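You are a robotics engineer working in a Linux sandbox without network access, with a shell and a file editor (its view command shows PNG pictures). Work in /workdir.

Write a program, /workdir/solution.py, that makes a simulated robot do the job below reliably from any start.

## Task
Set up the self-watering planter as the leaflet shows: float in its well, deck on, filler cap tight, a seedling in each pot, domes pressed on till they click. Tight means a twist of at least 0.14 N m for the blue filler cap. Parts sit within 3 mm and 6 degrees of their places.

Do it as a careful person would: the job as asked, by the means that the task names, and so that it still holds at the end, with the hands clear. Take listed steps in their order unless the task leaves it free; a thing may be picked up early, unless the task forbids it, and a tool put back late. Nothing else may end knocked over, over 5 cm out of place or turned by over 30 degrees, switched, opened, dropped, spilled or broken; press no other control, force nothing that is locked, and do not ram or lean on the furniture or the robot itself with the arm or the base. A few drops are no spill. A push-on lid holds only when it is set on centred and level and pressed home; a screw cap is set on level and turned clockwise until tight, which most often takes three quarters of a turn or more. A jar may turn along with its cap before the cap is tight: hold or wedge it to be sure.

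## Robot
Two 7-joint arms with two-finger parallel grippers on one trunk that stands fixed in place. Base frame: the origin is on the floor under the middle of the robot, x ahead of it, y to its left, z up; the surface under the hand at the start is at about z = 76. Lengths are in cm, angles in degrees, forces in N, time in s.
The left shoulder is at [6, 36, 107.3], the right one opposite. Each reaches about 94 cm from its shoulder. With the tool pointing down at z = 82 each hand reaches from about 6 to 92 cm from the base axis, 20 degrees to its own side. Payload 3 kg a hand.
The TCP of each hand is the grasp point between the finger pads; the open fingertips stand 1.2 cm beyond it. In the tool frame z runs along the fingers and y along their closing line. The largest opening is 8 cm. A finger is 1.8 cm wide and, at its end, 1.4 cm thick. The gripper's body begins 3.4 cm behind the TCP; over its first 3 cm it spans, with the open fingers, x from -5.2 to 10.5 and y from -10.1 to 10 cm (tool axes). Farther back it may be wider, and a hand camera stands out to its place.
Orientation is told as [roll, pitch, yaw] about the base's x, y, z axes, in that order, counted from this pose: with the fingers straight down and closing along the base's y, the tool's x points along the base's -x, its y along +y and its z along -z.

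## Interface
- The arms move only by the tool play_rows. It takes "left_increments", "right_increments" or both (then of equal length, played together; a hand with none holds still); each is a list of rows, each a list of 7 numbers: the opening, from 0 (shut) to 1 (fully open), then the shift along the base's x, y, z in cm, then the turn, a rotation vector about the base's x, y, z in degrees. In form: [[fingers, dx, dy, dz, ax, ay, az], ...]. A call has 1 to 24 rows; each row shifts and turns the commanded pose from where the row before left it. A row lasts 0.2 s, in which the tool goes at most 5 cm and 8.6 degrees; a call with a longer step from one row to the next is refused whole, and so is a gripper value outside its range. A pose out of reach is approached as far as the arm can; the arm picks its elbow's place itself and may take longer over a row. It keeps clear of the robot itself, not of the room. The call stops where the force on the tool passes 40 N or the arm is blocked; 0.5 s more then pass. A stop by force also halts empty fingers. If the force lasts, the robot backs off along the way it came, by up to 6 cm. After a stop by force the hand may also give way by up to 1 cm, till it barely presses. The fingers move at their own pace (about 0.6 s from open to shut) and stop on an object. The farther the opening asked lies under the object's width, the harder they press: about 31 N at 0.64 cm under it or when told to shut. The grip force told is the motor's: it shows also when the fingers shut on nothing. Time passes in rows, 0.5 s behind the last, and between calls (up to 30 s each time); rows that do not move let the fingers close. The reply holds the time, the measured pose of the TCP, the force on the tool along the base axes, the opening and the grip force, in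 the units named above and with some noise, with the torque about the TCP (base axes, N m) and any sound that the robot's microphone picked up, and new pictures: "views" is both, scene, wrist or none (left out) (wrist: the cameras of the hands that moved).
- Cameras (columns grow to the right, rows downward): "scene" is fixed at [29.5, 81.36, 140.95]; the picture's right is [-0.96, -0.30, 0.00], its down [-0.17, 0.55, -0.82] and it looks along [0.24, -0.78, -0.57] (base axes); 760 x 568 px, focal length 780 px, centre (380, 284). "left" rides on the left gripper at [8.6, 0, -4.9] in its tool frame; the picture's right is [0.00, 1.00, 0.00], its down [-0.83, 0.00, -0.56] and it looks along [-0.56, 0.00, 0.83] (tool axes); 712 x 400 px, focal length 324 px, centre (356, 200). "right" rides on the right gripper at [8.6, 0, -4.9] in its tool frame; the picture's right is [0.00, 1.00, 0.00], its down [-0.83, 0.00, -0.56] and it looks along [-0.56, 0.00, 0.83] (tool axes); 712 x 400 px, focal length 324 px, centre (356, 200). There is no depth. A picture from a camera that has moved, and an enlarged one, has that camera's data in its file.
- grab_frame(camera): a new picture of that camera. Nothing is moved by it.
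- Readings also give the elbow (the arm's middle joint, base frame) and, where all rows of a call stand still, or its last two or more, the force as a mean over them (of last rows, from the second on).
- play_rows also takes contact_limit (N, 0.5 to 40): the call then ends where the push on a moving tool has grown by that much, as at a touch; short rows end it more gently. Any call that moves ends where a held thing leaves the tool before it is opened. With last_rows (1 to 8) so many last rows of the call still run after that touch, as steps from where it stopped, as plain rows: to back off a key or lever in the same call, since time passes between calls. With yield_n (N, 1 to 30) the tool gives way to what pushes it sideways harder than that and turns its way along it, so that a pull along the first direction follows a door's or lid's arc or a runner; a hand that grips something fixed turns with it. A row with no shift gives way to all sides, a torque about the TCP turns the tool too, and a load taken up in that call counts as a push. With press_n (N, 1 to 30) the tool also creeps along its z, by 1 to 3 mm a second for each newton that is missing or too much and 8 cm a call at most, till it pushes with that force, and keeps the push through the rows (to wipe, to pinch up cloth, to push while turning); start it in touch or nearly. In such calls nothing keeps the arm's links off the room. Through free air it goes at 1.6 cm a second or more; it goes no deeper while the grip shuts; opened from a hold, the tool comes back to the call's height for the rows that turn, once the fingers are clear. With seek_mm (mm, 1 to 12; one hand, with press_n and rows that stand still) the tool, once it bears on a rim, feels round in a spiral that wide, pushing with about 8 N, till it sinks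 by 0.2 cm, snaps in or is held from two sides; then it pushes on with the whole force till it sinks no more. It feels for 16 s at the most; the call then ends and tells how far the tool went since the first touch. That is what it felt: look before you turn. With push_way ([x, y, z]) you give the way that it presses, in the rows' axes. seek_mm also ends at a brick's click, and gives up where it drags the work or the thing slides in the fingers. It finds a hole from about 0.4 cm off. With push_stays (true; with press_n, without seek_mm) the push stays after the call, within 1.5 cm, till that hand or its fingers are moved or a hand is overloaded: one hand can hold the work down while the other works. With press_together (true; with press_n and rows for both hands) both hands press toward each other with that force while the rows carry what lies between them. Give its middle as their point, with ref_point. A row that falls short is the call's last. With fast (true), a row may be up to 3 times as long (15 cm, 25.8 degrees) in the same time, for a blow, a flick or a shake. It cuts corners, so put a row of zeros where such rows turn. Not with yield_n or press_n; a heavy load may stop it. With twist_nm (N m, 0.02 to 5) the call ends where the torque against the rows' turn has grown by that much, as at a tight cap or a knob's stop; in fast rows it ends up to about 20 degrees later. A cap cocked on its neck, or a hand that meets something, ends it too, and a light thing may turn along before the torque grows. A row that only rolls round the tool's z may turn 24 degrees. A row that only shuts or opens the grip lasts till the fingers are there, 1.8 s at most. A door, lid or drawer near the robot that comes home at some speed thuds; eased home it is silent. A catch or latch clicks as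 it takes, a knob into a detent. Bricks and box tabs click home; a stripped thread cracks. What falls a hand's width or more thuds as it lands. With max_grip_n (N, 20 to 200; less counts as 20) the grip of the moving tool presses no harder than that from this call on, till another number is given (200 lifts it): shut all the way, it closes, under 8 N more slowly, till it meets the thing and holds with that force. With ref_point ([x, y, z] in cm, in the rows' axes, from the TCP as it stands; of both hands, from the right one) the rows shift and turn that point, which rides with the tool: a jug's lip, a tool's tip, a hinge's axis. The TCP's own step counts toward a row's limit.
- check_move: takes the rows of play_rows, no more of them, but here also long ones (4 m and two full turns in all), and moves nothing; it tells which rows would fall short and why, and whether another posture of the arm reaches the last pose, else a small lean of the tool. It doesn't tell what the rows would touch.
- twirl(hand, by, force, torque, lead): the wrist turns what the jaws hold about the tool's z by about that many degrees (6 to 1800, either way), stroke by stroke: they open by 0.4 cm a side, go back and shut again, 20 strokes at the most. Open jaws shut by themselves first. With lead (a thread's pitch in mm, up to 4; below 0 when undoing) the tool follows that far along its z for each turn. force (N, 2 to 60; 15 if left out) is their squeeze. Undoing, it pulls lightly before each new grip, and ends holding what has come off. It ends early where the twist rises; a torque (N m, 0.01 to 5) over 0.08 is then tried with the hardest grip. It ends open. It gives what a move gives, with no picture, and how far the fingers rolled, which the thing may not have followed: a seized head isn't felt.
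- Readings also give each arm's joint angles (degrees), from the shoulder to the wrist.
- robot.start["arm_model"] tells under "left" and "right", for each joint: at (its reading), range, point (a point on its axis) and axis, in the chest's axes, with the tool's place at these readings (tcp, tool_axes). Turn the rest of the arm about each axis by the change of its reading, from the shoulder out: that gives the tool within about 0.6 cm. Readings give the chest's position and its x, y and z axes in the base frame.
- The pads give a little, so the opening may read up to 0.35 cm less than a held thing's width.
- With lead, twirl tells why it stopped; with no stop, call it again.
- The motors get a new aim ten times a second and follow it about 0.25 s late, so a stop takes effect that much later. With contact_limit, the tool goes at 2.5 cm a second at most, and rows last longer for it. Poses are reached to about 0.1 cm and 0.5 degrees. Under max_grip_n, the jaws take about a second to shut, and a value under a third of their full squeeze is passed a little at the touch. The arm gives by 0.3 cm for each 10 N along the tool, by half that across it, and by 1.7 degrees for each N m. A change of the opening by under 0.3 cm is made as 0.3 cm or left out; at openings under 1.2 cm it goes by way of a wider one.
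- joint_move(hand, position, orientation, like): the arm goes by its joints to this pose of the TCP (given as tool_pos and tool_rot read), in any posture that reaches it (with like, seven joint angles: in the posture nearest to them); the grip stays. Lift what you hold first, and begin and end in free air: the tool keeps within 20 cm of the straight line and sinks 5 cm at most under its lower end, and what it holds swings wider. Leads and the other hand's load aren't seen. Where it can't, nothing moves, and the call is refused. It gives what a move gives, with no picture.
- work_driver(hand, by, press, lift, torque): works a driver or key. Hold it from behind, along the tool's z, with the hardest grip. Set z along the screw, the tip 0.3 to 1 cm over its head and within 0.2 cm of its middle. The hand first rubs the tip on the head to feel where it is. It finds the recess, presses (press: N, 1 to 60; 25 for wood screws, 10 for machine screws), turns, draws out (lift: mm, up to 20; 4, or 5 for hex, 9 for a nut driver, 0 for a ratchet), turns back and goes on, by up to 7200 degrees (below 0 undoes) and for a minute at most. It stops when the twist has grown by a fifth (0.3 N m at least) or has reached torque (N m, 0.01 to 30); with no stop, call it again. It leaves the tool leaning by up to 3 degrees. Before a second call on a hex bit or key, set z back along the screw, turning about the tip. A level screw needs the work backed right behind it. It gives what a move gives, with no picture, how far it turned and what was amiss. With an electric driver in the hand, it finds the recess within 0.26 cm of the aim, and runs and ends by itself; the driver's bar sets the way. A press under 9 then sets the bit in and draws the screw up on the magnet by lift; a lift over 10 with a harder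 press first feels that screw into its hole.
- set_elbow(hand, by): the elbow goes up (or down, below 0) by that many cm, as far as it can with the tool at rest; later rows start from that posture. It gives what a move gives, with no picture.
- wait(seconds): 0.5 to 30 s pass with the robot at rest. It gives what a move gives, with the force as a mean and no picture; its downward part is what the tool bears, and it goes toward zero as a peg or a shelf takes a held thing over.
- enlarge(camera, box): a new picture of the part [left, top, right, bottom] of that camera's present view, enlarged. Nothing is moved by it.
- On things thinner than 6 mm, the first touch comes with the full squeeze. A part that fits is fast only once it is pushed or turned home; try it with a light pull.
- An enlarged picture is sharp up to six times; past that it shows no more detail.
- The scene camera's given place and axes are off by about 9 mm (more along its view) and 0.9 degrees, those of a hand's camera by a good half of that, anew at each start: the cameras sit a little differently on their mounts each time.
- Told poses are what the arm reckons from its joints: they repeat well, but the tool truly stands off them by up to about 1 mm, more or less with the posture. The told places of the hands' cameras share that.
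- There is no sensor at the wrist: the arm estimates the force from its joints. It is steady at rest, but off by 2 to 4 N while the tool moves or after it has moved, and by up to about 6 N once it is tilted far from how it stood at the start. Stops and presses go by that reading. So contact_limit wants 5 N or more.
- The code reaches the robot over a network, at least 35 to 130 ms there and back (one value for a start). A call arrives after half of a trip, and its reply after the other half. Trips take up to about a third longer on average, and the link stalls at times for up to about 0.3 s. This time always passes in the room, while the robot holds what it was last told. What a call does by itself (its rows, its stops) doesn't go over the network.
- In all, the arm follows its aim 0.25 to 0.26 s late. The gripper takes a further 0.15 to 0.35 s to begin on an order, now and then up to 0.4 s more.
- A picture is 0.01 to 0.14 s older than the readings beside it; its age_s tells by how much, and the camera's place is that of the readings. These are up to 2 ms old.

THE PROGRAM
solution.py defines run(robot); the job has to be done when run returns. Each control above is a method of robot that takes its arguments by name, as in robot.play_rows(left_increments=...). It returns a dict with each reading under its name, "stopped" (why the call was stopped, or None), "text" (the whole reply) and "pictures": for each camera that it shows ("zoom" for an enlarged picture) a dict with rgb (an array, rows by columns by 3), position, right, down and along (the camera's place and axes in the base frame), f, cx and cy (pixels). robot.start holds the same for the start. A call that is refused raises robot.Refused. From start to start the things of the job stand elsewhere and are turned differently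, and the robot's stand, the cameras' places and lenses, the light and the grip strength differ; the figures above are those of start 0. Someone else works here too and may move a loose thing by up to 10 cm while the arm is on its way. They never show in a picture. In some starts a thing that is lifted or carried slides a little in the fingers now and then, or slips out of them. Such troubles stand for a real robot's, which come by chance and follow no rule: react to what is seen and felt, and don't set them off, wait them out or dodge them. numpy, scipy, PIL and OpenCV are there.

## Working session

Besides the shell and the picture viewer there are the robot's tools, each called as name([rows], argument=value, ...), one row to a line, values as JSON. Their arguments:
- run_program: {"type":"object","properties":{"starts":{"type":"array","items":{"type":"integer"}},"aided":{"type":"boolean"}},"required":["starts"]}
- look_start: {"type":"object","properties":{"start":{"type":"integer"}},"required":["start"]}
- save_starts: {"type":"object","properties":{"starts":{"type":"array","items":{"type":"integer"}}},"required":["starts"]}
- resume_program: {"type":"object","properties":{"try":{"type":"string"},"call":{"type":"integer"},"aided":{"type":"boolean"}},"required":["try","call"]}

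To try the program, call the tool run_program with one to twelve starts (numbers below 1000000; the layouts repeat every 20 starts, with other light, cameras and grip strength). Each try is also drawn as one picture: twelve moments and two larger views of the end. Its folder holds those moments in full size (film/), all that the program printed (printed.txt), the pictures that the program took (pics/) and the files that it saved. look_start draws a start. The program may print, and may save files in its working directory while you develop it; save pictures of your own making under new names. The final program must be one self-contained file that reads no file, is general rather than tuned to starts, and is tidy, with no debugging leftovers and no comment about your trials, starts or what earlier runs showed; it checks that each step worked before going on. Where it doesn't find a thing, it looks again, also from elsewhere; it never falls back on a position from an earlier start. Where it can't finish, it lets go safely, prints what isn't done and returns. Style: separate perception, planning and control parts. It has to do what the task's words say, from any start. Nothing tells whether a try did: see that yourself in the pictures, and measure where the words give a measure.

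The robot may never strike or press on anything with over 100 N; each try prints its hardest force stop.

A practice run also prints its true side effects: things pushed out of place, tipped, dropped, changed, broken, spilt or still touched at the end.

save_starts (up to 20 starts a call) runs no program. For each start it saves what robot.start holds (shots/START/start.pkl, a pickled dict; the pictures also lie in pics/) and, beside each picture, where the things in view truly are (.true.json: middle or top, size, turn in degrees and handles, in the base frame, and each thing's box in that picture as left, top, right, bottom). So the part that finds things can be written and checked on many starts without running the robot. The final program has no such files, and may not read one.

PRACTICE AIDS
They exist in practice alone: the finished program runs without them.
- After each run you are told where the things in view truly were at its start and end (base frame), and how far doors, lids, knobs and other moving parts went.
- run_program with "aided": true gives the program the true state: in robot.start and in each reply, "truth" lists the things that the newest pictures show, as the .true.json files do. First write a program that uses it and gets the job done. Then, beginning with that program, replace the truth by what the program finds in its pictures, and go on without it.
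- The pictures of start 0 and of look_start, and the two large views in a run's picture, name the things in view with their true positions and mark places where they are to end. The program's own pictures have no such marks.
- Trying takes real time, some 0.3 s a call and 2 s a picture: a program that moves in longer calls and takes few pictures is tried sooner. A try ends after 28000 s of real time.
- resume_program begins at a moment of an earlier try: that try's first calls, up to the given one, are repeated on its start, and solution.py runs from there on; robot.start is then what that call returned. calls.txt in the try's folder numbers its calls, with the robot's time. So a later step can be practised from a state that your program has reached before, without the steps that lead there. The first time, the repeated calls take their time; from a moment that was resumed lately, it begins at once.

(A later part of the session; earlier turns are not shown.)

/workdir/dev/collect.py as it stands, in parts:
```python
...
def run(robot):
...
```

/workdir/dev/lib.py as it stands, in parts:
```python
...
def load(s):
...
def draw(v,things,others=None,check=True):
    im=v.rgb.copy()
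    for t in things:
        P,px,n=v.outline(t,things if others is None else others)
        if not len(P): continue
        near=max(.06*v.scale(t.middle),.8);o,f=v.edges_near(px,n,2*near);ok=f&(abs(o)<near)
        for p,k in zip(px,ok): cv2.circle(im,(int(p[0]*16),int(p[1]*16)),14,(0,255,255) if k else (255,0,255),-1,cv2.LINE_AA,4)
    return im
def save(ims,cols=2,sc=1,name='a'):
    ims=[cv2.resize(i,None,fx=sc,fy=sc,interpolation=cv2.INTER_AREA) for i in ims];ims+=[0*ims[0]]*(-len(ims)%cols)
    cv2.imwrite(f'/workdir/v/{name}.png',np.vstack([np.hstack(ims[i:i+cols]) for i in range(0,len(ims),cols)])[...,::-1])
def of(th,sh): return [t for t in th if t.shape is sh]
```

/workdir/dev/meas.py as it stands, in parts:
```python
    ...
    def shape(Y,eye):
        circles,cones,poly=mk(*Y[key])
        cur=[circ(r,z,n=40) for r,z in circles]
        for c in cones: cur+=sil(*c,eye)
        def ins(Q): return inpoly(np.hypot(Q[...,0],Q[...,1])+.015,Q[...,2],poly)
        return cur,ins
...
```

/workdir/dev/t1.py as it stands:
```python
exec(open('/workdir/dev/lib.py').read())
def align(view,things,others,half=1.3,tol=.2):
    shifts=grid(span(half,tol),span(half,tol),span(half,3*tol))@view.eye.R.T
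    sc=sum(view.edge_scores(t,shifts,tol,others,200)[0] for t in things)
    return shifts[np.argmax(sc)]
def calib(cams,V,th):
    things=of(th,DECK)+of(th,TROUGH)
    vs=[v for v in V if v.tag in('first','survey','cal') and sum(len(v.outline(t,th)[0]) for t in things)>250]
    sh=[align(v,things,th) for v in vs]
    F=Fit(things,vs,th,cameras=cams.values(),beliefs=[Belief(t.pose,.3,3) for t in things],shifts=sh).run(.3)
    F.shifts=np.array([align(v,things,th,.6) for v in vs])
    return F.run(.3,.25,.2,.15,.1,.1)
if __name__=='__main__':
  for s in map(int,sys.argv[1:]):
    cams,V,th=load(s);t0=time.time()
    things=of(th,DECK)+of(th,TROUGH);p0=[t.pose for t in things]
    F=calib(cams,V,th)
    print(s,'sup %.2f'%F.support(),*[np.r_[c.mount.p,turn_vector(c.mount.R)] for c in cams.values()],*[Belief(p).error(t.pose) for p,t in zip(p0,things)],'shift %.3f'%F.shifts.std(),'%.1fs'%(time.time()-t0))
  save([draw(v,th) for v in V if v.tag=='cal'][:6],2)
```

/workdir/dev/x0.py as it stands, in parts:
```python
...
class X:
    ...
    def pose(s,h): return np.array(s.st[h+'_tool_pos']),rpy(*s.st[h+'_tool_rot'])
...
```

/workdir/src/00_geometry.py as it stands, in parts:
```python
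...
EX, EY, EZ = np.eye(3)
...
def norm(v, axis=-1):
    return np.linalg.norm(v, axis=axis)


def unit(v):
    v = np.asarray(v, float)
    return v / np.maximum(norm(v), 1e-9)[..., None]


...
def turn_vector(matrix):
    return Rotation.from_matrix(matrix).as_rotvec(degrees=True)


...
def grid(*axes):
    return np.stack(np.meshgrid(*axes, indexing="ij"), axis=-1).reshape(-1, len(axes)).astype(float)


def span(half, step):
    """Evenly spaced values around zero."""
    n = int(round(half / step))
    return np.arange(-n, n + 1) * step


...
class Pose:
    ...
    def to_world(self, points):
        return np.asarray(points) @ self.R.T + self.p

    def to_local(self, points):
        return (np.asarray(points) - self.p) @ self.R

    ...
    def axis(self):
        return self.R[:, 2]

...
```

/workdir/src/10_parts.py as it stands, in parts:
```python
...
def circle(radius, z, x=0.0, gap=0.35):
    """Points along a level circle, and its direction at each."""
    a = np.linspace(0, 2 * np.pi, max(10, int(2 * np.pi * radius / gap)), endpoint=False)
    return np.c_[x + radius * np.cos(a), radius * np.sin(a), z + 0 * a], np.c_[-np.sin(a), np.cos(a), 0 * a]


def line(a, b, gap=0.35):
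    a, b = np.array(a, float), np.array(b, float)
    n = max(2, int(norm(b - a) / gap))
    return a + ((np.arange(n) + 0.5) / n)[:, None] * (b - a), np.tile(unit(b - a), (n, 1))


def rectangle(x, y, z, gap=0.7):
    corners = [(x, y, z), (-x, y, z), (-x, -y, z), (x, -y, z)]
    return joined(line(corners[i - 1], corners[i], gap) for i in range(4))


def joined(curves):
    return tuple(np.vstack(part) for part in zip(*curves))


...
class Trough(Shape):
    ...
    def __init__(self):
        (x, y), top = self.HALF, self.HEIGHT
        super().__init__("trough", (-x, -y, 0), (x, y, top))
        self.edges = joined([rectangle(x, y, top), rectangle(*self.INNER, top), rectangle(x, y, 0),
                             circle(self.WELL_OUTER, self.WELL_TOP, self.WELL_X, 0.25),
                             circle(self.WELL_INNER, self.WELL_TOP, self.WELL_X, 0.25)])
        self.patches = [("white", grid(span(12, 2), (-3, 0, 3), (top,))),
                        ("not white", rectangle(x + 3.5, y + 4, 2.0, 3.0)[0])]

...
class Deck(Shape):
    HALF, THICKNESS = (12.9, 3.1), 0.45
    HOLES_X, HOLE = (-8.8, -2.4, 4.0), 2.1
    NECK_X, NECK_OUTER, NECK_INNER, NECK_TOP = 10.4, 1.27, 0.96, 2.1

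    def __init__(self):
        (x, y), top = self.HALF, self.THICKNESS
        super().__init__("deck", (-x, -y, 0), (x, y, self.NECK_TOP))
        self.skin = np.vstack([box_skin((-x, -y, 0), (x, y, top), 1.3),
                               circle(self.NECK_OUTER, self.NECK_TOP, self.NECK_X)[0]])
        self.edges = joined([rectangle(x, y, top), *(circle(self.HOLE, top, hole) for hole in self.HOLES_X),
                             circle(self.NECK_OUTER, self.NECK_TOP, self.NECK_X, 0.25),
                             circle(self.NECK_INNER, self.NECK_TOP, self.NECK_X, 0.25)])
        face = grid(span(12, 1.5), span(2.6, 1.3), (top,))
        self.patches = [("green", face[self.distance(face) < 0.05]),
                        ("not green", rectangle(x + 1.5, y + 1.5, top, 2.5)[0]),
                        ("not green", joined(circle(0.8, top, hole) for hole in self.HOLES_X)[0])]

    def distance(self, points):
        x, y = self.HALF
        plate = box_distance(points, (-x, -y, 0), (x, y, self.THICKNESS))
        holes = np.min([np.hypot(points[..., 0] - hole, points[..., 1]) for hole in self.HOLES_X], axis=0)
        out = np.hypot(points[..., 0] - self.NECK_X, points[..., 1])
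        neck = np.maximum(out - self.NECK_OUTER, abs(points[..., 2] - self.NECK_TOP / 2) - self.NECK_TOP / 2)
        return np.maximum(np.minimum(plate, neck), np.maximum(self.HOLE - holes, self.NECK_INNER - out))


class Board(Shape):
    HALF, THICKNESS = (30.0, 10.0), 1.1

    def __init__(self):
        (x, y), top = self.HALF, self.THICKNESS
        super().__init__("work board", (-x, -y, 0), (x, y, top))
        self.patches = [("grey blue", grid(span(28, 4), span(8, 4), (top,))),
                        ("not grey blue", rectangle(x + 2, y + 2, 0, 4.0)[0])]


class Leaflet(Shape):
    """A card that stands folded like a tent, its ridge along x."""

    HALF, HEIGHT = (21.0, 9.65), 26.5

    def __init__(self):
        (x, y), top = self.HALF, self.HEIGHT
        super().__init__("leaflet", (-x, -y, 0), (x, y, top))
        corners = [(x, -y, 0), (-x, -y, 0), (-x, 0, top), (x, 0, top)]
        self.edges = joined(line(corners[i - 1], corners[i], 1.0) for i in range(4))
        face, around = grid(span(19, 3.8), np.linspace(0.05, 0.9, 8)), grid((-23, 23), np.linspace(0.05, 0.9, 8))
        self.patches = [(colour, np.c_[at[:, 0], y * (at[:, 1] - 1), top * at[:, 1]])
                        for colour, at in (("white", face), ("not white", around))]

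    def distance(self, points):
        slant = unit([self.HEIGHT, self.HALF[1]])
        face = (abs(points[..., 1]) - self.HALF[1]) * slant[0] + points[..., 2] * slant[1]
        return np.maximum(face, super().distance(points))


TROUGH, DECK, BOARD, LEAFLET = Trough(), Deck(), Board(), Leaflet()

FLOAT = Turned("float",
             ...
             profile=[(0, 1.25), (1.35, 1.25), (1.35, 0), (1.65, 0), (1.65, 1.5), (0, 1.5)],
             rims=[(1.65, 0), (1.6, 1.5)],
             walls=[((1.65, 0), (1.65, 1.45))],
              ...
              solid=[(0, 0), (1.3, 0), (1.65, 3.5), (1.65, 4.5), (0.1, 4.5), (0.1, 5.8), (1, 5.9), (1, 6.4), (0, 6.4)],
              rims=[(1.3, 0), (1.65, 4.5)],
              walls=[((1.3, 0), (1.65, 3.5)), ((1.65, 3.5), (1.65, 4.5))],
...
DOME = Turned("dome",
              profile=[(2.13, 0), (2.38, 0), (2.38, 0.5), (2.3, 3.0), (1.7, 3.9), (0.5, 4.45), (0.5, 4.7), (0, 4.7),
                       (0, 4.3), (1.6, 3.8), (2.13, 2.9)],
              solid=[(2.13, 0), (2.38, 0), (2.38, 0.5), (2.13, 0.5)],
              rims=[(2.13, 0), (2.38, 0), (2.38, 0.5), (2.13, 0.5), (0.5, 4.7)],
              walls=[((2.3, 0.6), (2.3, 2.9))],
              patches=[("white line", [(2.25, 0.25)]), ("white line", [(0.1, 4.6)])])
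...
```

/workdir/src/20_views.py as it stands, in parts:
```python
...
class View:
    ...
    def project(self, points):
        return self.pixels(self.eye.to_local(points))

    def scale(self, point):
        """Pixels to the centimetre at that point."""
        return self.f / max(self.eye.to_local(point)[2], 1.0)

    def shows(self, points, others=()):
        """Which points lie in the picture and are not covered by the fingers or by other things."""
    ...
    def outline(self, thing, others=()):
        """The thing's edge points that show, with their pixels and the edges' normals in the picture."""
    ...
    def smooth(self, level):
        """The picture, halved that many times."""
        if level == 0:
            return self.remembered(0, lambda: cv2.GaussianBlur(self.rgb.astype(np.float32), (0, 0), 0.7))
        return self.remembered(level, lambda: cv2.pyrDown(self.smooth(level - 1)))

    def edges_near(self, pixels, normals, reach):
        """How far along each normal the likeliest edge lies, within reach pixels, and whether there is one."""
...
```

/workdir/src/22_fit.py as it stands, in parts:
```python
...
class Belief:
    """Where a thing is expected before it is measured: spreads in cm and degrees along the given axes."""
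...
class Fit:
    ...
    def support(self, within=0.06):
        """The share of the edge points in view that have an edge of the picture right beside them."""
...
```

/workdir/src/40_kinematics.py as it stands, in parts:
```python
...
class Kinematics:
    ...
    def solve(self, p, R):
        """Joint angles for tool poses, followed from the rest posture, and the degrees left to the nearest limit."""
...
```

```bash
cd /workdir && cat > dev/t2.py <<'E'
"residuals per edge group, as (outward, up) corrections"
__name__='x';exec(open('/workdir/dev/t1.py').read())
from collections import defaultdict
G=defaultdict(list)
def groups(t,L,T):
    sh=t.shape
    for p,d in zip(L,T):
        if sh.round:
            r=np.hypot(*p[:2]);o=np.r_[p[:2]/r,0]
            yield ((sh.name,'rim',round(r,2),round(p[2],2)) if abs(d[2])<.1 else (sh.name,'wall',round(p[2]*1.5)/1.5)),o
        else:
            cs=[(10.4,1.3)]+([(h,2.15) for h in DECK.HOLES_X] if sh is DECK else [])
            for c,rr in cs:
                r=np.hypot(p[0]-c,p[1])
                if r<rr: yield (sh.name,'circ',round(r,2),round(p[2],2)),np.array([p[0]-c,p[1],0])/r;break
            else:
                k=int(abs(d[0])>.5)
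                yield (sh.name,'xy'[k],round(abs(p[k]),2),round(p[2],2)),np.eye(3)[k]*np.sign(p[k])
def gather(F,reach=.15):
    for t in F.things:
        for v,s in zip(F.views,F.shifts):
            if v.f<400: continue
            P,T=t.shape.outline(t.pose.to_local(v.eye.p));W=t.pose.to_world(P);ok=v.shows(W,[o for o in F.others if o is not t]);P,T=P[ok],T[ok]
            W,_,n=v.outline(t,F.others)
            if len(W)<5: continue
            px=v.project(W+s);sc=v.scale(t.middle);o,f=v.edges_near(px,n,max(reach*sc,2))
            for (key,out),w,p,nn,oo,ff in zip(groups(t,P,T),W,px,n,o,f):
                j=[(v.project(w+s+.01*t.pose.R@d)-p)@nn/.01/sc for d in(out,EZ)]
                G[key].append((*j,oo/sc,ff))
def report():
    for k in sorted(G,key=str):
        A=np.array(G[k]);fr=A[:,3].mean();A=A[A[:,3]>0];x=np.zeros(2)
        if len(A)<20: continue
        for _ in range(10):
            w=1/(.03**2+(A[:,2]-A[:,:2]@x)**2);x=np.linalg.solve(A[:,:2].T*w@A[:,:2]+np.diag([1,(1e9 if k[1]=='wall' else 1)]),A[:,:2].T*w@A[:,2])
        print(k,len(A),'found %.2f'%fr,'out %.3f up %.3f mad %.3f'%(*x,np.median(abs(A[:,2]-A[:,:2]@x))))
E2=defaultdict(list)
for s in map(int,sys.argv[1:]):
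    cams,V,th=load(s);F=calib(cams,V,th);gather(F)
    for t in of(th,DECK)+of(th,TROUGH): E2[t.name].append(np.r_[t.middle-t.centre,turn_vector(t.pose.R)[:2]])
    for t in th:
        if t.shape.round and t.tilt<2:
            vs=[v for v in V if v.tag in('pot','plug','dome','cap','float') and norm(v.aim-t.centre)<.5]
            if not vs: continue
            F=Fit([t],vs,th,[Belief(t.pose,.3,1)]).run(.25,.15,.1,.08);gather(F);E2[t.name].append(np.r_[t.middle-t.centre,t.pose.axis[:2]*57,F.support()])
    for t in of(th,BOARD)+of(th,LEAFLET):
        F=Fit([t],[v for v in V if v.tag in('first','survey')],th).run(.8,.5,.3,.2);E2[t.name].append(np.r_[t.middle-t.centre,F.support()])
report()
for k,e in E2.items(): print(k,len(e),np.mean(e,0).round(3),np.std(e,0).round(3))
E
python dev/t2.py 1 2 3 6 8 10 11 15 17 18
```

```text
('deck', 'circ', np.float64(0.96), np.float64(2.1)) 1918 found 1.00 out -0.012 up -0.003 mad 0.010
('deck', 'circ', np.float64(1.27), np.float64(2.1)) 2183 found 0.88 out 0.009 up -0.014 mad 0.011
('deck', 'circ', np.float64(2.1), np.float64(0.45)) 8586 found 0.98 out 0.004 up 0.009 mad 0.012
('deck', 'x', np.float64(12.9), np.float64(0.45)) 1122 found 0.98 out 0.003 up 0.012 mad 0.013
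('deck', 'y', np.float64(3.1), np.float64(0.45)) 4945 found 1.00 out -0.001 up 0.002 mad 0.008
('dome', 'rim', np.float64(0.5), np.float64(4.7)) 450 found 0.98 out -0.000 up -0.047 mad 0.014
('dome', 'rim', np.float64(2.13), np.float64(0.0)) 961 found 0.95 out 0.024 up -0.066 mad 0.031
('dome', 'rim', np.float64(2.13), np.float64(0.5)) 1694 found 0.97 out -0.016 up 0.009 mad 0.007
('dome', 'rim', np.float64(2.38), np.float64(0.0)) 965 found 1.00 out 0.009 up 0.017 mad 0.016
('dome', 'rim', np.float64(2.38), np.float64(0.5)) 1852 found 0.97 out 0.015 up 0.010 mad 0.009
('dome', 'wall', 0.6666666666666666) 92 found 1.00 out 0.094 up 0.000 mad 0.009
('dome', 'wall', 1.3333333333333333) 184 found 1.00 out 0.040 up -0.000 mad 0.048
('dome', 'wall', 2.0) 184 found 1.00 out 0.021 up 0.000 mad 0.011
('dome', 'wall', 2.6666666666666665) 92 found 1.00 out 0.025 up 0.000 mad 0.009
('filler cap', 'rim', np.float64(1.6), np.float64(1.5)) 560 found 1.00 out 0.012 up -0.010 mad 0.009
('filler cap', 'rim', np.float64(1.65), np.float64(0.0)) 235 found 0.97 out -0.014 up 0.063 mad 0.018
('filler cap', 'wall', 0.0) 40 found 1.00 out -0.004 up 0.000 mad 0.009
('filler cap', 'wall', 0.6666666666666666) 78 found 0.97 out -0.008 up 0.000 mad 0.008
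('filler cap', 'wall', 1.3333333333333333) 40 found 1.00 out -0.017 up -0.000 mad 0.011
('float', 'rim', np.float64(0.38), np.float64(5.6)) 196 found 0.98 out 0.012 up -0.028 mad 0.009
('float', 'rim', np.float64(0.4), np.float64(4.67)) 89 found 0.70 out -0.013 up 0.051 mad 0.009
('float', 'rim', np.float64(0.85), np.float64(0.0)) 120 found 0.95 out 0.002 up -0.066 mad 0.033
('float', 'rim', np.float64(0.85), np.float64(2.25)) 259 found 0.93 out -0.002 up 0.002 mad 0.005
('float', 'wall', 0.0) 39 found 0.97 out 0.006 up 0.000 mad 0.010
('float', 'wall', 0.6666666666666666) 79 found 0.99 out 0.005 up 0.000 mad 0.007
('float', 'wall', 1.3333333333333333) 38 found 0.95 out 0.003 up 0.000 mad 0.004
('float', 'wall', 2.0) 75 found 0.94 out 0.003 up 0.000 mad 0.009
('float', 'wall', 2.6666666666666665) 76 found 0.95 out -0.005 up -0.000 mad 0.006
('float', 'wall', 3.3333333333333335) 80 found 1.00 out -0.002 up -0.000 mad 0.005
('float', 'wall', 4.0) 26 found 0.65 out 0.002 up -0.000 mad 0.008
('float', 'wall', 4.666666666666667) 41 found 0.91 out -0.010 up -0.000 mad 0.008
('float', 'wall', 5.333333333333333) 40 found 1.00 out -0.006 up -0.000 mad 0.007
('pot', 'rim', np.float64(1.64), np.float64(0.0)) 635 found 0.97 out 0.007 up 0.017 mad 0.004
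('pot', 'rim', np.float64(1.83), np.float64(4.0)) 1723 found 1.00 out -0.002 up 0.001 mad 0.003
('pot', 'rim', np.float64(2.35), np.float64(3.0)) 1017 found 0.90 out -0.005 up -0.006 mad 0.007
('pot', 'rim', np.float64(2.35), np.float64(4.0)) 2231 found 0.98 out -0.002 up -0.001 mad 0.003
('pot', 'wall', 0.0) 105 found 0.98 out 0.011 up 0.000 mad 0.006
('pot', 'wall', 0.6666666666666666) 141 found 0.89 out 0.017 up 0.000 mad 0.010
('pot', 'wall', 1.3333333333333333) 54 found 1.00 out 0.016 up 0.000 mad 0.006
('pot', 'wall', 2.0) 77 found 0.78 out 0.023 up -0.000 mad 0.013
('pot', 'wall', 3.3333333333333335) 107 found 0.99 out -0.013 up 0.000 mad 0.008
('pot', 'wall', 4.0) 108 found 1.00 out -0.010 up 0.000 mad 0.008
('seedling', 'rim', np.float64(1.3), np.float64(0.0)) 170 found 0.97 out 0.006 up 0.101 mad 0.012
('seedling', 'rim', np.float64(1.65), np.float64(4.5)) 1168 found 0.96 out -0.001 up -0.002 mad 0.004
('seedling', 'wall', 0.0) 99 found 0.98 out -0.011 up 0.000 mad 0.005
('seedling', 'wall', 0.6666666666666666) 201 found 1.00 out -0.007 up 0.000 mad 0.005
('seedling', 'wall', 1.3333333333333333) 203 found 1.00 out -0.005 up 0.000 mad 0.004
('seedling', 'wall', 2.0) 207 found 1.00 out -0.001 up 0.000 mad 0.003
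('seedling', 'wall', 2.6666666666666665) 208 found 1.00 out 0.005 up 0.000 mad 0.003
('seedling', 'wall', 3.3333333333333335) 103 found 0.99 out 0.007 up 0.000 mad 0.002
('seedling', 'wall', 4.0) 206 found 0.99 out -0.001 up -0.000 mad 0.003
('trough', 'circ', np.float64(0.93), np.float64(3.4)) 1427 found 0.99 out -0.008 up 0.047 mad 0.014
('trough', 'circ', np.float64(1.25), np.float64(3.4)) 1793 found 0.98 out 0.011 up 0.038 mad 0.011
('trough', 'x', np.float64(13.0), np.float64(5.8)) 944 found 0.99 out 0.028 up -0.075 mad 0.019
('trough', 'x', np.float64(13.5), np.float64(5.8)) 1008 found 1.00 out -0.011 up -0.033 mad 0.026
('trough', 'y', np.float64(3.2), np.float64(5.8)) 4956 found 1.00 out 0.008 up -0.014 mad 0.020
('trough', 'y', np.float64(3.7), np.float64(0.0)) 157 found 0.98 out 0.019 up 0.007 mad 0.022
('trough', 'y', np.float64(3.7), np.float64(5.8)) 4740 found 1.00 out -0.011 up -0.016 mad 0.011
deck 10 [ 0.    0.02  0.09  0.31 -0.18] [0.03 0.04 0.02 0.09 0.06]
trough 10 [-0.    0.02 -0.05  0.12 -0.29] [0.03 0.04 0.02 0.12 0.06]
float 10 [ 0.04  0.03 -0.07 -0.43 -0.03  0.84] [0.04 0.03 0.03 0.17 0.1  0.03]
pot 27 [-0.01  0.04  0.02  0.06 -0.06  0.91] [0.02 0.03 0.03 0.06 0.06 0.02]
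seedling 26 [ 0.04  0.04 -0.04 -0.38 -0.08  0.87] [0.02 0.03 0.04 0.14 0.06 0.02]
dome 23 [-0.14  0.02  0.19 -0.77  0.01  0.88] [0.04 0.03 0.02 0.12 0.07 0.02]
filler cap 10 [-0.04  0.02  0.04 -1.44 -0.01  0.84] [0.05 0.03 0.03 0.28 0.23 0.04]
work board 10 [ 0.    0.02 -0.29  0.88] [0.04 0.04 0.04 0.03]
leaflet 10 [ 2.07 -0.03 -1.37  0.9 ] [0.04 0.04 0.08 0.01]
```

```bash
cd /workdir && python - <<'E'
s=open('src/10_parts.py').read()
s=s.replace("HALF, THICKNESS = (12.9, 3.1), 0.45","HALF, THICKNESS = (12.9, 3.1), 0.5").replace("10.4, 1.27, 0.96, 2.1","10.4, 1.27, 0.95, 2.12")
s=s.replace("rectangle(x, y, top), rectangle(*self.INNER, top), rectangle(x, y, 0),","rectangle(x, y, top - 0.06), rectangle(*self.INNER, top - 0.06), rectangle(x, y, 0),")
s=s.replace("rims=[(1.65, 0), (1.6, 1.5)]","rims=[(1.64, 0.05), (1.61, 1.5)]").replace("rims=[(1.3, 0), (1.65, 4.5)]","rims=[(1.3, 0.08), (1.65, 4.5)]")
s=s.replace("(2.13,","(2.14,").replace("(2.38,","(2.4,").replace("(2.3, 0.6), (2.3, 2.9)","(2.34, 0.9), (2.34, 2.9)").replace("(2.3, 3.0)","(2.34, 3.0)")
open('src/10_parts.py','w').write(s)
E
python dev/t2.py 1 2 3 6 8 10 11 15 17 18 | grep -E "dome|^deck|^trough|cap 1|ling 2"
python - <<'E'
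__name__='x';exec(open('/workdir/dev/t1.py').read())
cams,V,th=load(15);calib(cams,V,th)
vs=[v for v in V if v.tag in('survey',)]
save([draw(v,th) for v in [vs[0],vs[4],vs[5],vs[8],vs[10],vs[12]]],2,1.3)
E
```

```text
('dome', 'rim', np.float64(0.5), np.float64(4.7)) 450 found 0.98 out 0.003 up -0.034 mad 0.010
('dome', 'rim', np.float64(2.14), np.float64(0.0)) 999 found 0.96 out 0.017 up -0.054 mad 0.034
('dome', 'rim', np.float64(2.14), np.float64(0.5)) 1694 found 0.97 out -0.011 up 0.004 mad 0.007
('dome', 'rim', np.float64(2.4), np.float64(0.0)) 977 found 1.00 out 0.005 up 0.008 mad 0.015
('dome', 'rim', np.float64(2.4), np.float64(0.5)) 1897 found 0.97 out 0.012 up 0.006 mad 0.007
('dome', 'wall', 1.3333333333333333) 184 found 1.00 out 0.044 up -0.000 mad 0.029
('dome', 'wall', 2.0) 184 found 1.00 out -0.002 up 0.000 mad 0.008
('dome', 'wall', 2.6666666666666665) 92 found 1.00 out 0.002 up 0.000 mad 0.007
deck 10 [ 0.01  0.01  0.09  0.16 -0.15] [0.03 0.04 0.02 0.08 0.06]
trough 10 [ 0.01  0.02  0.02  0.22 -0.33] [0.03 0.04 0.02 0.12 0.07]
seedling 26 [ 0.05  0.04 -0.02 -0.54 -0.03  0.87] [0.02 0.03 0.04 0.08 0.06 0.03]
dome 23 [-0.06  0.02  0.1  -0.68  0.05  0.87] [0.04 0.03 0.02 0.1  0.06 0.02]
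filler cap 10 [-0.02  0.03  0.03 -1.33 -0.08  0.86] [0.04 0.03 0.02 0.46 0.21 0.04]
```

View /workdir/v/a.png

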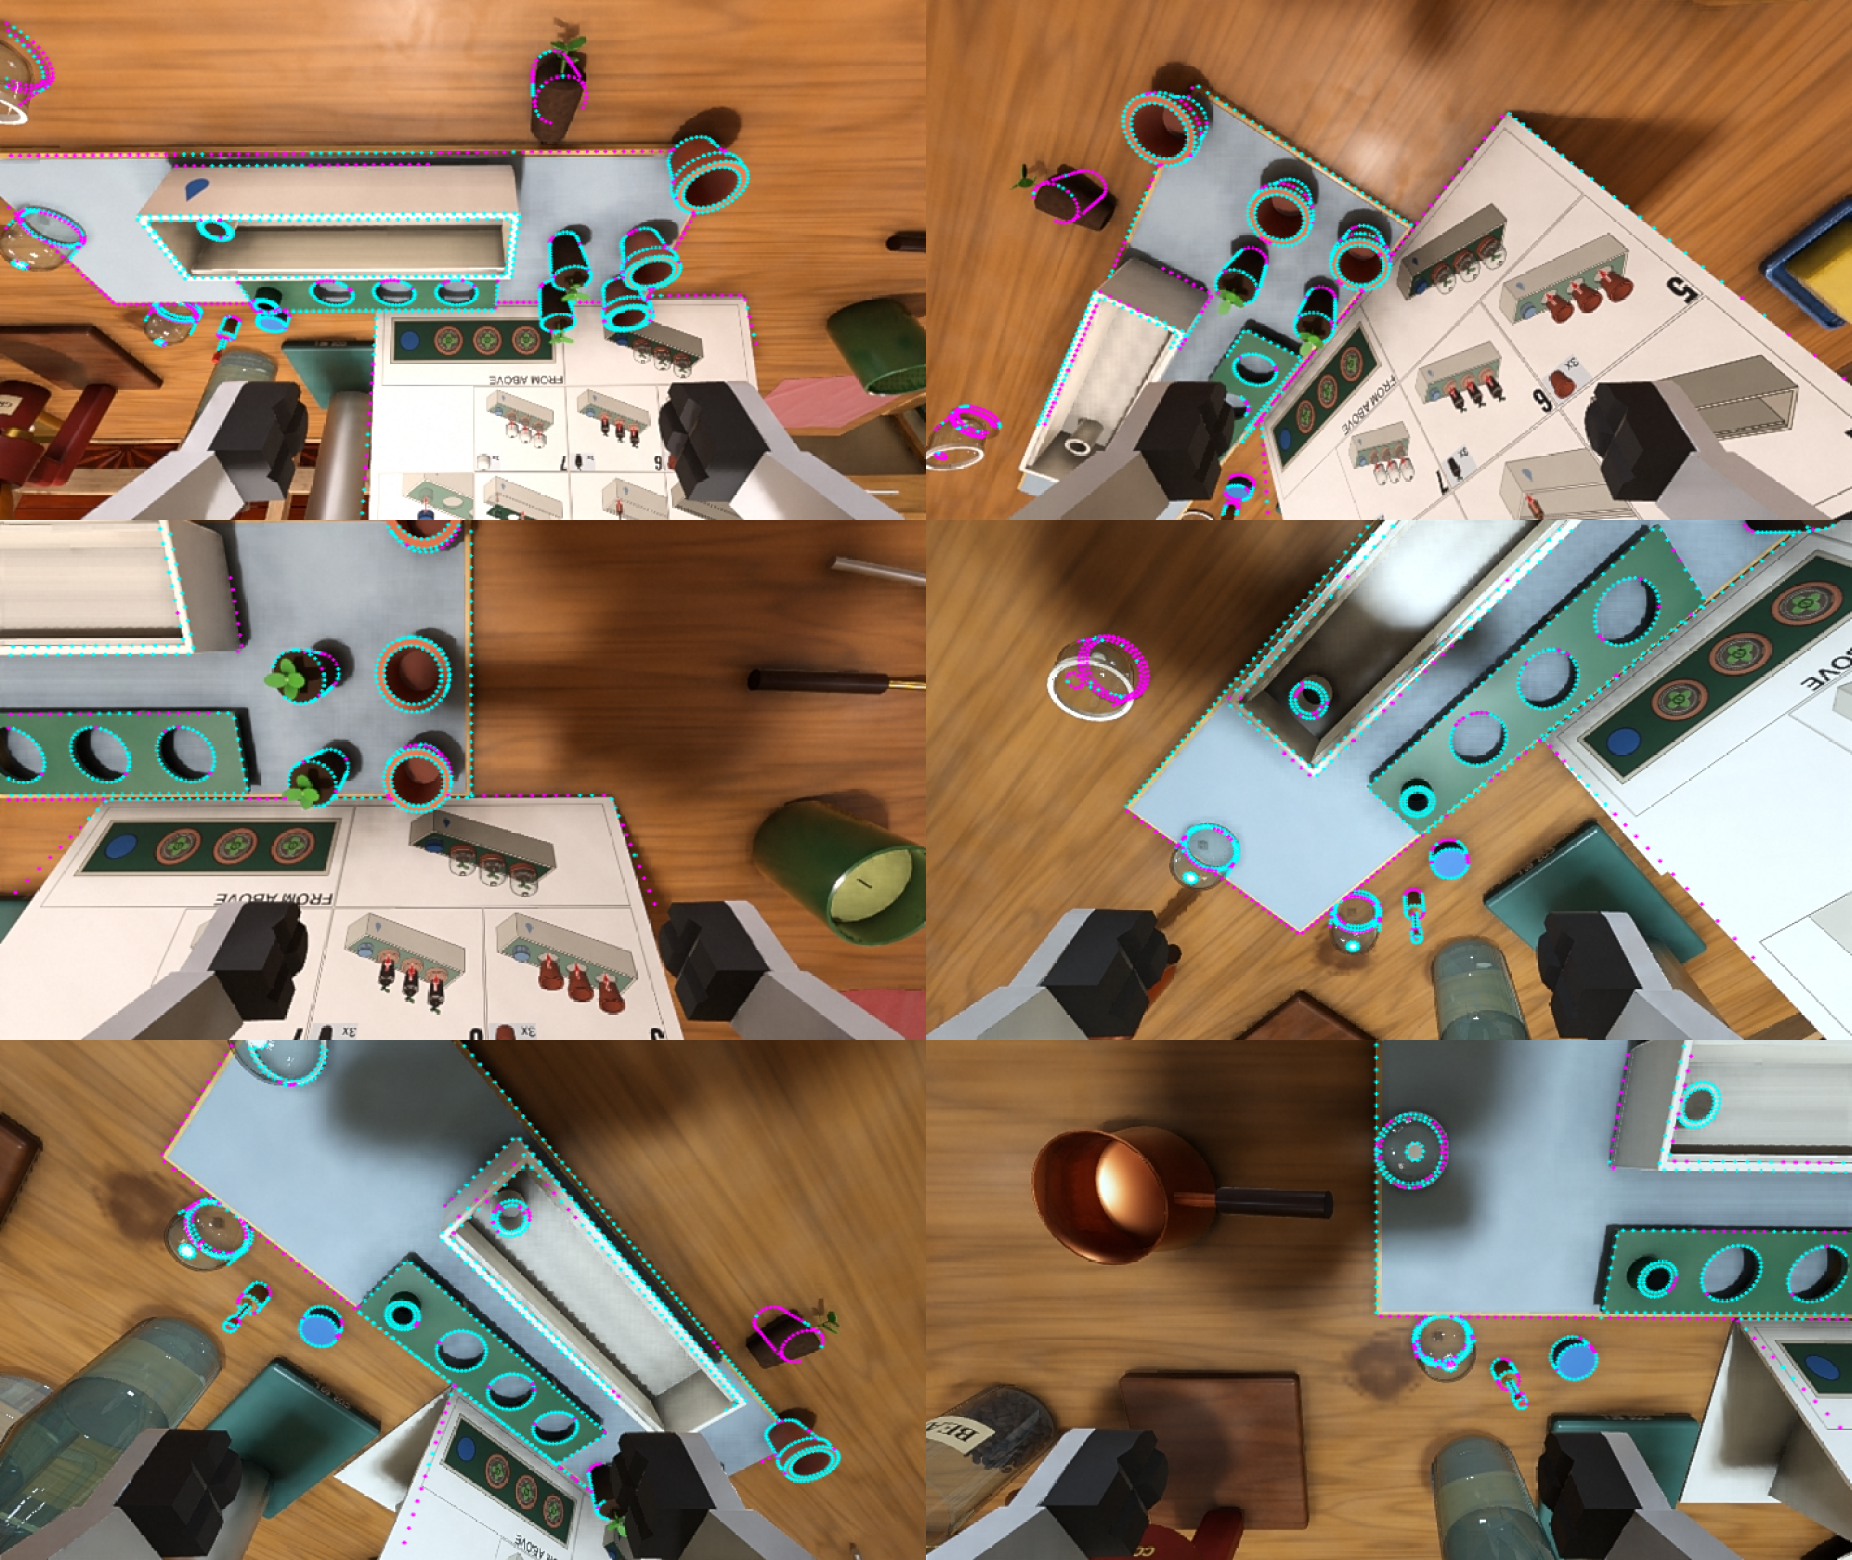

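```bash
cd /workdir && python - <<'E'
s=open('src/10_parts.py').read()
a=s.index('class Board(Shape)');b=s.index('TROUGH, DECK, BOARD')
s=s[:a]+'''class Board(Shape):
    HALF, THICKNESS, RIM = (30.0, 10.0), 1.1, 0.3

    def __init__(self):
        (x, y), top = self.HALF, self.THICKNESS
        super().__init__("work board", (-x, -y, 0), (x, y, top))
        self.edges = rectangle(x - self.RIM, y - self.RIM, top)
        self.patches = [("grey blue", grid(span(28, 4), span(8, 4), (top,))),
                        ("not grey blue", rectangle(x + 2, y + 2, 0, 4.0)[0])]


class Leaflet(Shape):
    """A sheet that leans back on a prop: its foot along x at -y, its top edge at RIDGE_Y."""

    HALF, HEIGHT, RIDGE_Y = (21.0, 9.65), 26.5, 3.8

    def __init__(self):
        (x, y), top = self.HALF, self.HEIGHT
        super().__init__("leaflet", (-x, -y, 0), (x, y, top))
        corners = [(x, -y, 0), (-x, -y, 0), (-x, self.RIDGE_Y, top), (x, self.RIDGE_Y, top)]
        self.edges = joined(line(corners[i - 1], corners[i], 1.0) for i in range(4))
        face, around = grid(span(19, 3.8), np.linspace(0.05, 0.9, 8)), grid((-23, 23), np.linspace(0.05, 0.9, 8))
        self.patches = [(colour, np.c_[at[:, 0], (y + self.RIDGE_Y) * at[:, 1] - y, top * at[:, 1]])
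                        for colour, at in (("white", face), ("not white", around))]

    def distance(self, points):
        y = self.HALF[1]
        face = (points + y * EY) @ unit([0, -self.HEIGHT, y + self.RIDGE_Y])
        return np.maximum(face, super().distance(points))


'''+s[b:]
s=s.replace("(2.14,","(2.15,").replace("(2.4,","(2.41,").replace("(0.5, 4.7)],","(0.5, 4.66)],").replace("(2.34, 0.9), (2.34, 2.9)","(2.35, 1.2), (2.35, 2.9)")
open('src/10_parts.py','w').write(s)
E
cat > dev/t3.py <<'E'
"colour samples per class"
__name__='x';exec(open('/workdir/dev/t1.py').read())
from collections import defaultdict
S=defaultdict(list);Eb=[];cal={}
for s in range(20):
    cams,V,th=load(s)
    tr=of(th,TROUGH)[0]
    if tr.tilt>1: th.remove(tr);tr.pose=tr.pose
    F=calib(cams,V,th)
    if tr not in th: th.append(tr)
    cal[s]={h:(c.mount.p,c.mount.R) for h,c in cams.items()}
    sv=[v for v in V if v.tag in('first','survey')];e=[]
    for t in of(th,BOARD)+of(th,LEAFLET):
        F=Fit([t],sv,th).run(.8,.5,.3,.2);e+=[*(t.middle-t.centre),t.pose.tilt]
    Eb.append(e)
    b=of(th,BOARD)[0]
    for v in sv:
        def samp(name,P,others):
            ok=v.shows(P,others);px=np.rint(v.project(P[ok])).astype(int)
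            if len(px): S[name,s,v.hand].append(v.smooth(0)[px[:,1],px[:,0]])
        oth=[t for t in th if t.shape is not BOARD]
        samp('board',b.pose.to_world(grid(span(27,3),span(8,2),(1.15,))),oth)
        samp('wood',b.pose.to_world(grid(span(27,3),(-16,-20,-25),(0.05,))),th)
        for t in th:
            if t.tilt>1: continue
            o=[q for q in th if q is not t]
            if t.shape in(TROUGH,): samp('rim',t.pose.to_world(rectangle(13.25,3.45,5.8,2)[0]),o)
            elif t.shape is not BOARD:
                for c,P in t.shape.patches:
                    if not c.startswith('not'): samp(c+('-l' if t.shape is LEAFLET else ''),t.pose.to_world(P),o)
print(np.mean(Eb,0),np.std(Eb,0))
S={k:np.vstack(v) for k,v in S.items()};pickle.dump((S,cal),open('dev/col.pkl','wb'))
E
python dev/t3.py
cat > dev/t4.py <<'E'
import pickle,numpy as np,cv2
np.set_printoptions(precision=2,suppress=True,linewidth=170)
S,cal=pickle.load(open('/workdir/dev/col.pkl','rb'))
def ch(c): L=np.log(c+6);return np.c_[L[:,0]-L[:,1],L[:,2]-L[:,1],L[:,1]]
names=sorted({k[0] for k in S})
ref={k[1:]:np.median(ch(v),0) for k,v in S.items() if k[0]=='board'}
R=np.array(list(ref.values()));print('board',R.mean(0),R.std(0),R.min(0),R.max(0))
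im=np.full((900,1200,3),255,np.uint8);im2=im.copy()
col={'board':(150,150,255),'wood':(200,160,0),'rim':(0,0,0),'white-l':(120,120,120),'blue':(0,0,255),'clay':(255,0,0),'green':(0,130,60),'leaf':(0,230,0),'red':(255,0,255),'soil':(90,50,0),'white line':(0,220,220)}
for n in names:
    M=np.array([np.median(ch(v),0) for k,v in S.items() if k[0]==n]);Mn=np.array([np.median(ch(v),0)-ref[k[1:]] for k,v in S.items() if k[0]==n])
    A=np.vstack([ch(v)-ref[k[1:]]+R.mean(0) for k,v in S.items() if k[0]==n])
    print(n,len(A),'sd of medians raw',M.std(0),'norm',Mn.std(0),'p10',np.percentile(A,10,0),'p50',np.percentile(A,50,0),'p90',np.percentile(A,90,0))
    for a in A[np.random.permutation(len(A))[:2500]]:
        cv2.circle(im,(int(400+a[0]*400),int(400-a[1]*350)),1,col[n],-1);cv2.circle(im2,(int(400+a[0]*400),int(900-(a[2]-2)*240)),1,col[n],-1)
for x in np.arange(-1,2.1,.5): cv2.line(im,(int(400+x*400),0),(int(400+x*400),900),(200,200,200));cv2.line(im,(0,int(400-x*350)),(1200,int(400-x*350)),(200,200,200));cv2.line(im2,(int(400+x*400),0),(int(400+x*400),900),(200,200,200))
cv2.imwrite('/workdir/v/a.png',cv2.resize(np.hstack([im,im2]),None,fx=.75,fy=.75,interpolation=cv2.INTER_AREA)[...,::-1])
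E
python dev/t4.py
```

```text
[-0.12 -0.02  0.26  0.65  0.62 -0.03 -0.01  3.  ] [0.11 0.07 0.08 0.41 0.05 0.03 0.08 0.1 ]
board [-0.08  0.03  5.15] [0.04 0.04 0.12] [-0.16 -0.06  4.89] [0.04 0.12 5.41]
blue 4554 sd of medians raw [0.09 0.05 0.12] norm [0.07 0.03 0.06] p10 [-0.58  0.28  4.9 ] p50 [-0.46  0.35  5.01] p90 [-0.33  0.38  5.12]
board 26233 sd of medians raw [0.04 0.04 0.12] norm [0. 0. 0.] p10 [-0.11 -0.1   4.3 ] p50 [-0.08  0.03  5.15] p90 [0.02 0.05 5.34]
clay 25543 sd of medians raw [0.06 0.06 0.13] norm [0.04 0.03 0.12] p10 [ 0.46 -0.51  3.49] p50 [ 0.57 -0.35  4.31] p90 [ 0.8  -0.23  4.88]
green 16475 sd of medians raw [0.09 0.05 0.13] norm [0.06 0.02 0.08] p10 [-0.49 -0.29  4.6 ] p50 [-0.36 -0.23  4.84] p90 [-0.23 -0.13  5.04]
leaf 5692 sd of medians raw [0.06 0.1  0.12] norm [0.05 0.09 0.07] p10 [-0.64 -1.21  4.27] p50 [-0.52 -0.95  4.98] p90 [-0.33 -0.57  5.2 ]
red 6397 sd of medians raw [0.11 0.18 0.22] norm [0.1  0.16 0.21] p10 [ 0.77 -0.76  3.42] p50 [ 1.15 -0.33  3.9 ] p90 [ 1.43 -0.12  4.39]
rim 6739 sd of medians raw [0.02 0.03 0.04] norm [0.03 0.02 0.08] p10 [-0.03 -0.11  5.22] p50 [ 0.01 -0.03  5.47] p90 [0.06 0.01 5.58]
soil 17215 sd of medians raw [0.05 0.06 0.13] norm [0.03 0.04 0.15] p10 [ 0.08 -0.63  2.73] p50 [ 0.32 -0.32  3.15] p90 [ 0.42 -0.18  3.92]
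white line 11413 sd of medians raw [0.04 0.04 0.21] norm [0.04 0.03 0.2 ] p10 [-0.02 -0.2   4.52] p50 [ 0.02 -0.06  5.24] p90 [0.13 0.   5.55]
white-l 9481 sd of medians raw [0.03 0.04 0.09] norm [0.01 0.01 0.09] p10 [-0.06 -0.23  4.55] p50 [ 0.02 -0.07  5.23] p90 [ 0.06 -0.02  5.51]
wood 8797 sd of medians raw [0.05 0.06 0.13] norm [0.02 0.03 0.07] p10 [ 0.3  -0.73  4.1 ] p50 [ 0.37 -0.6   4.78] p90 [ 0.51 -0.41  4.96]
```

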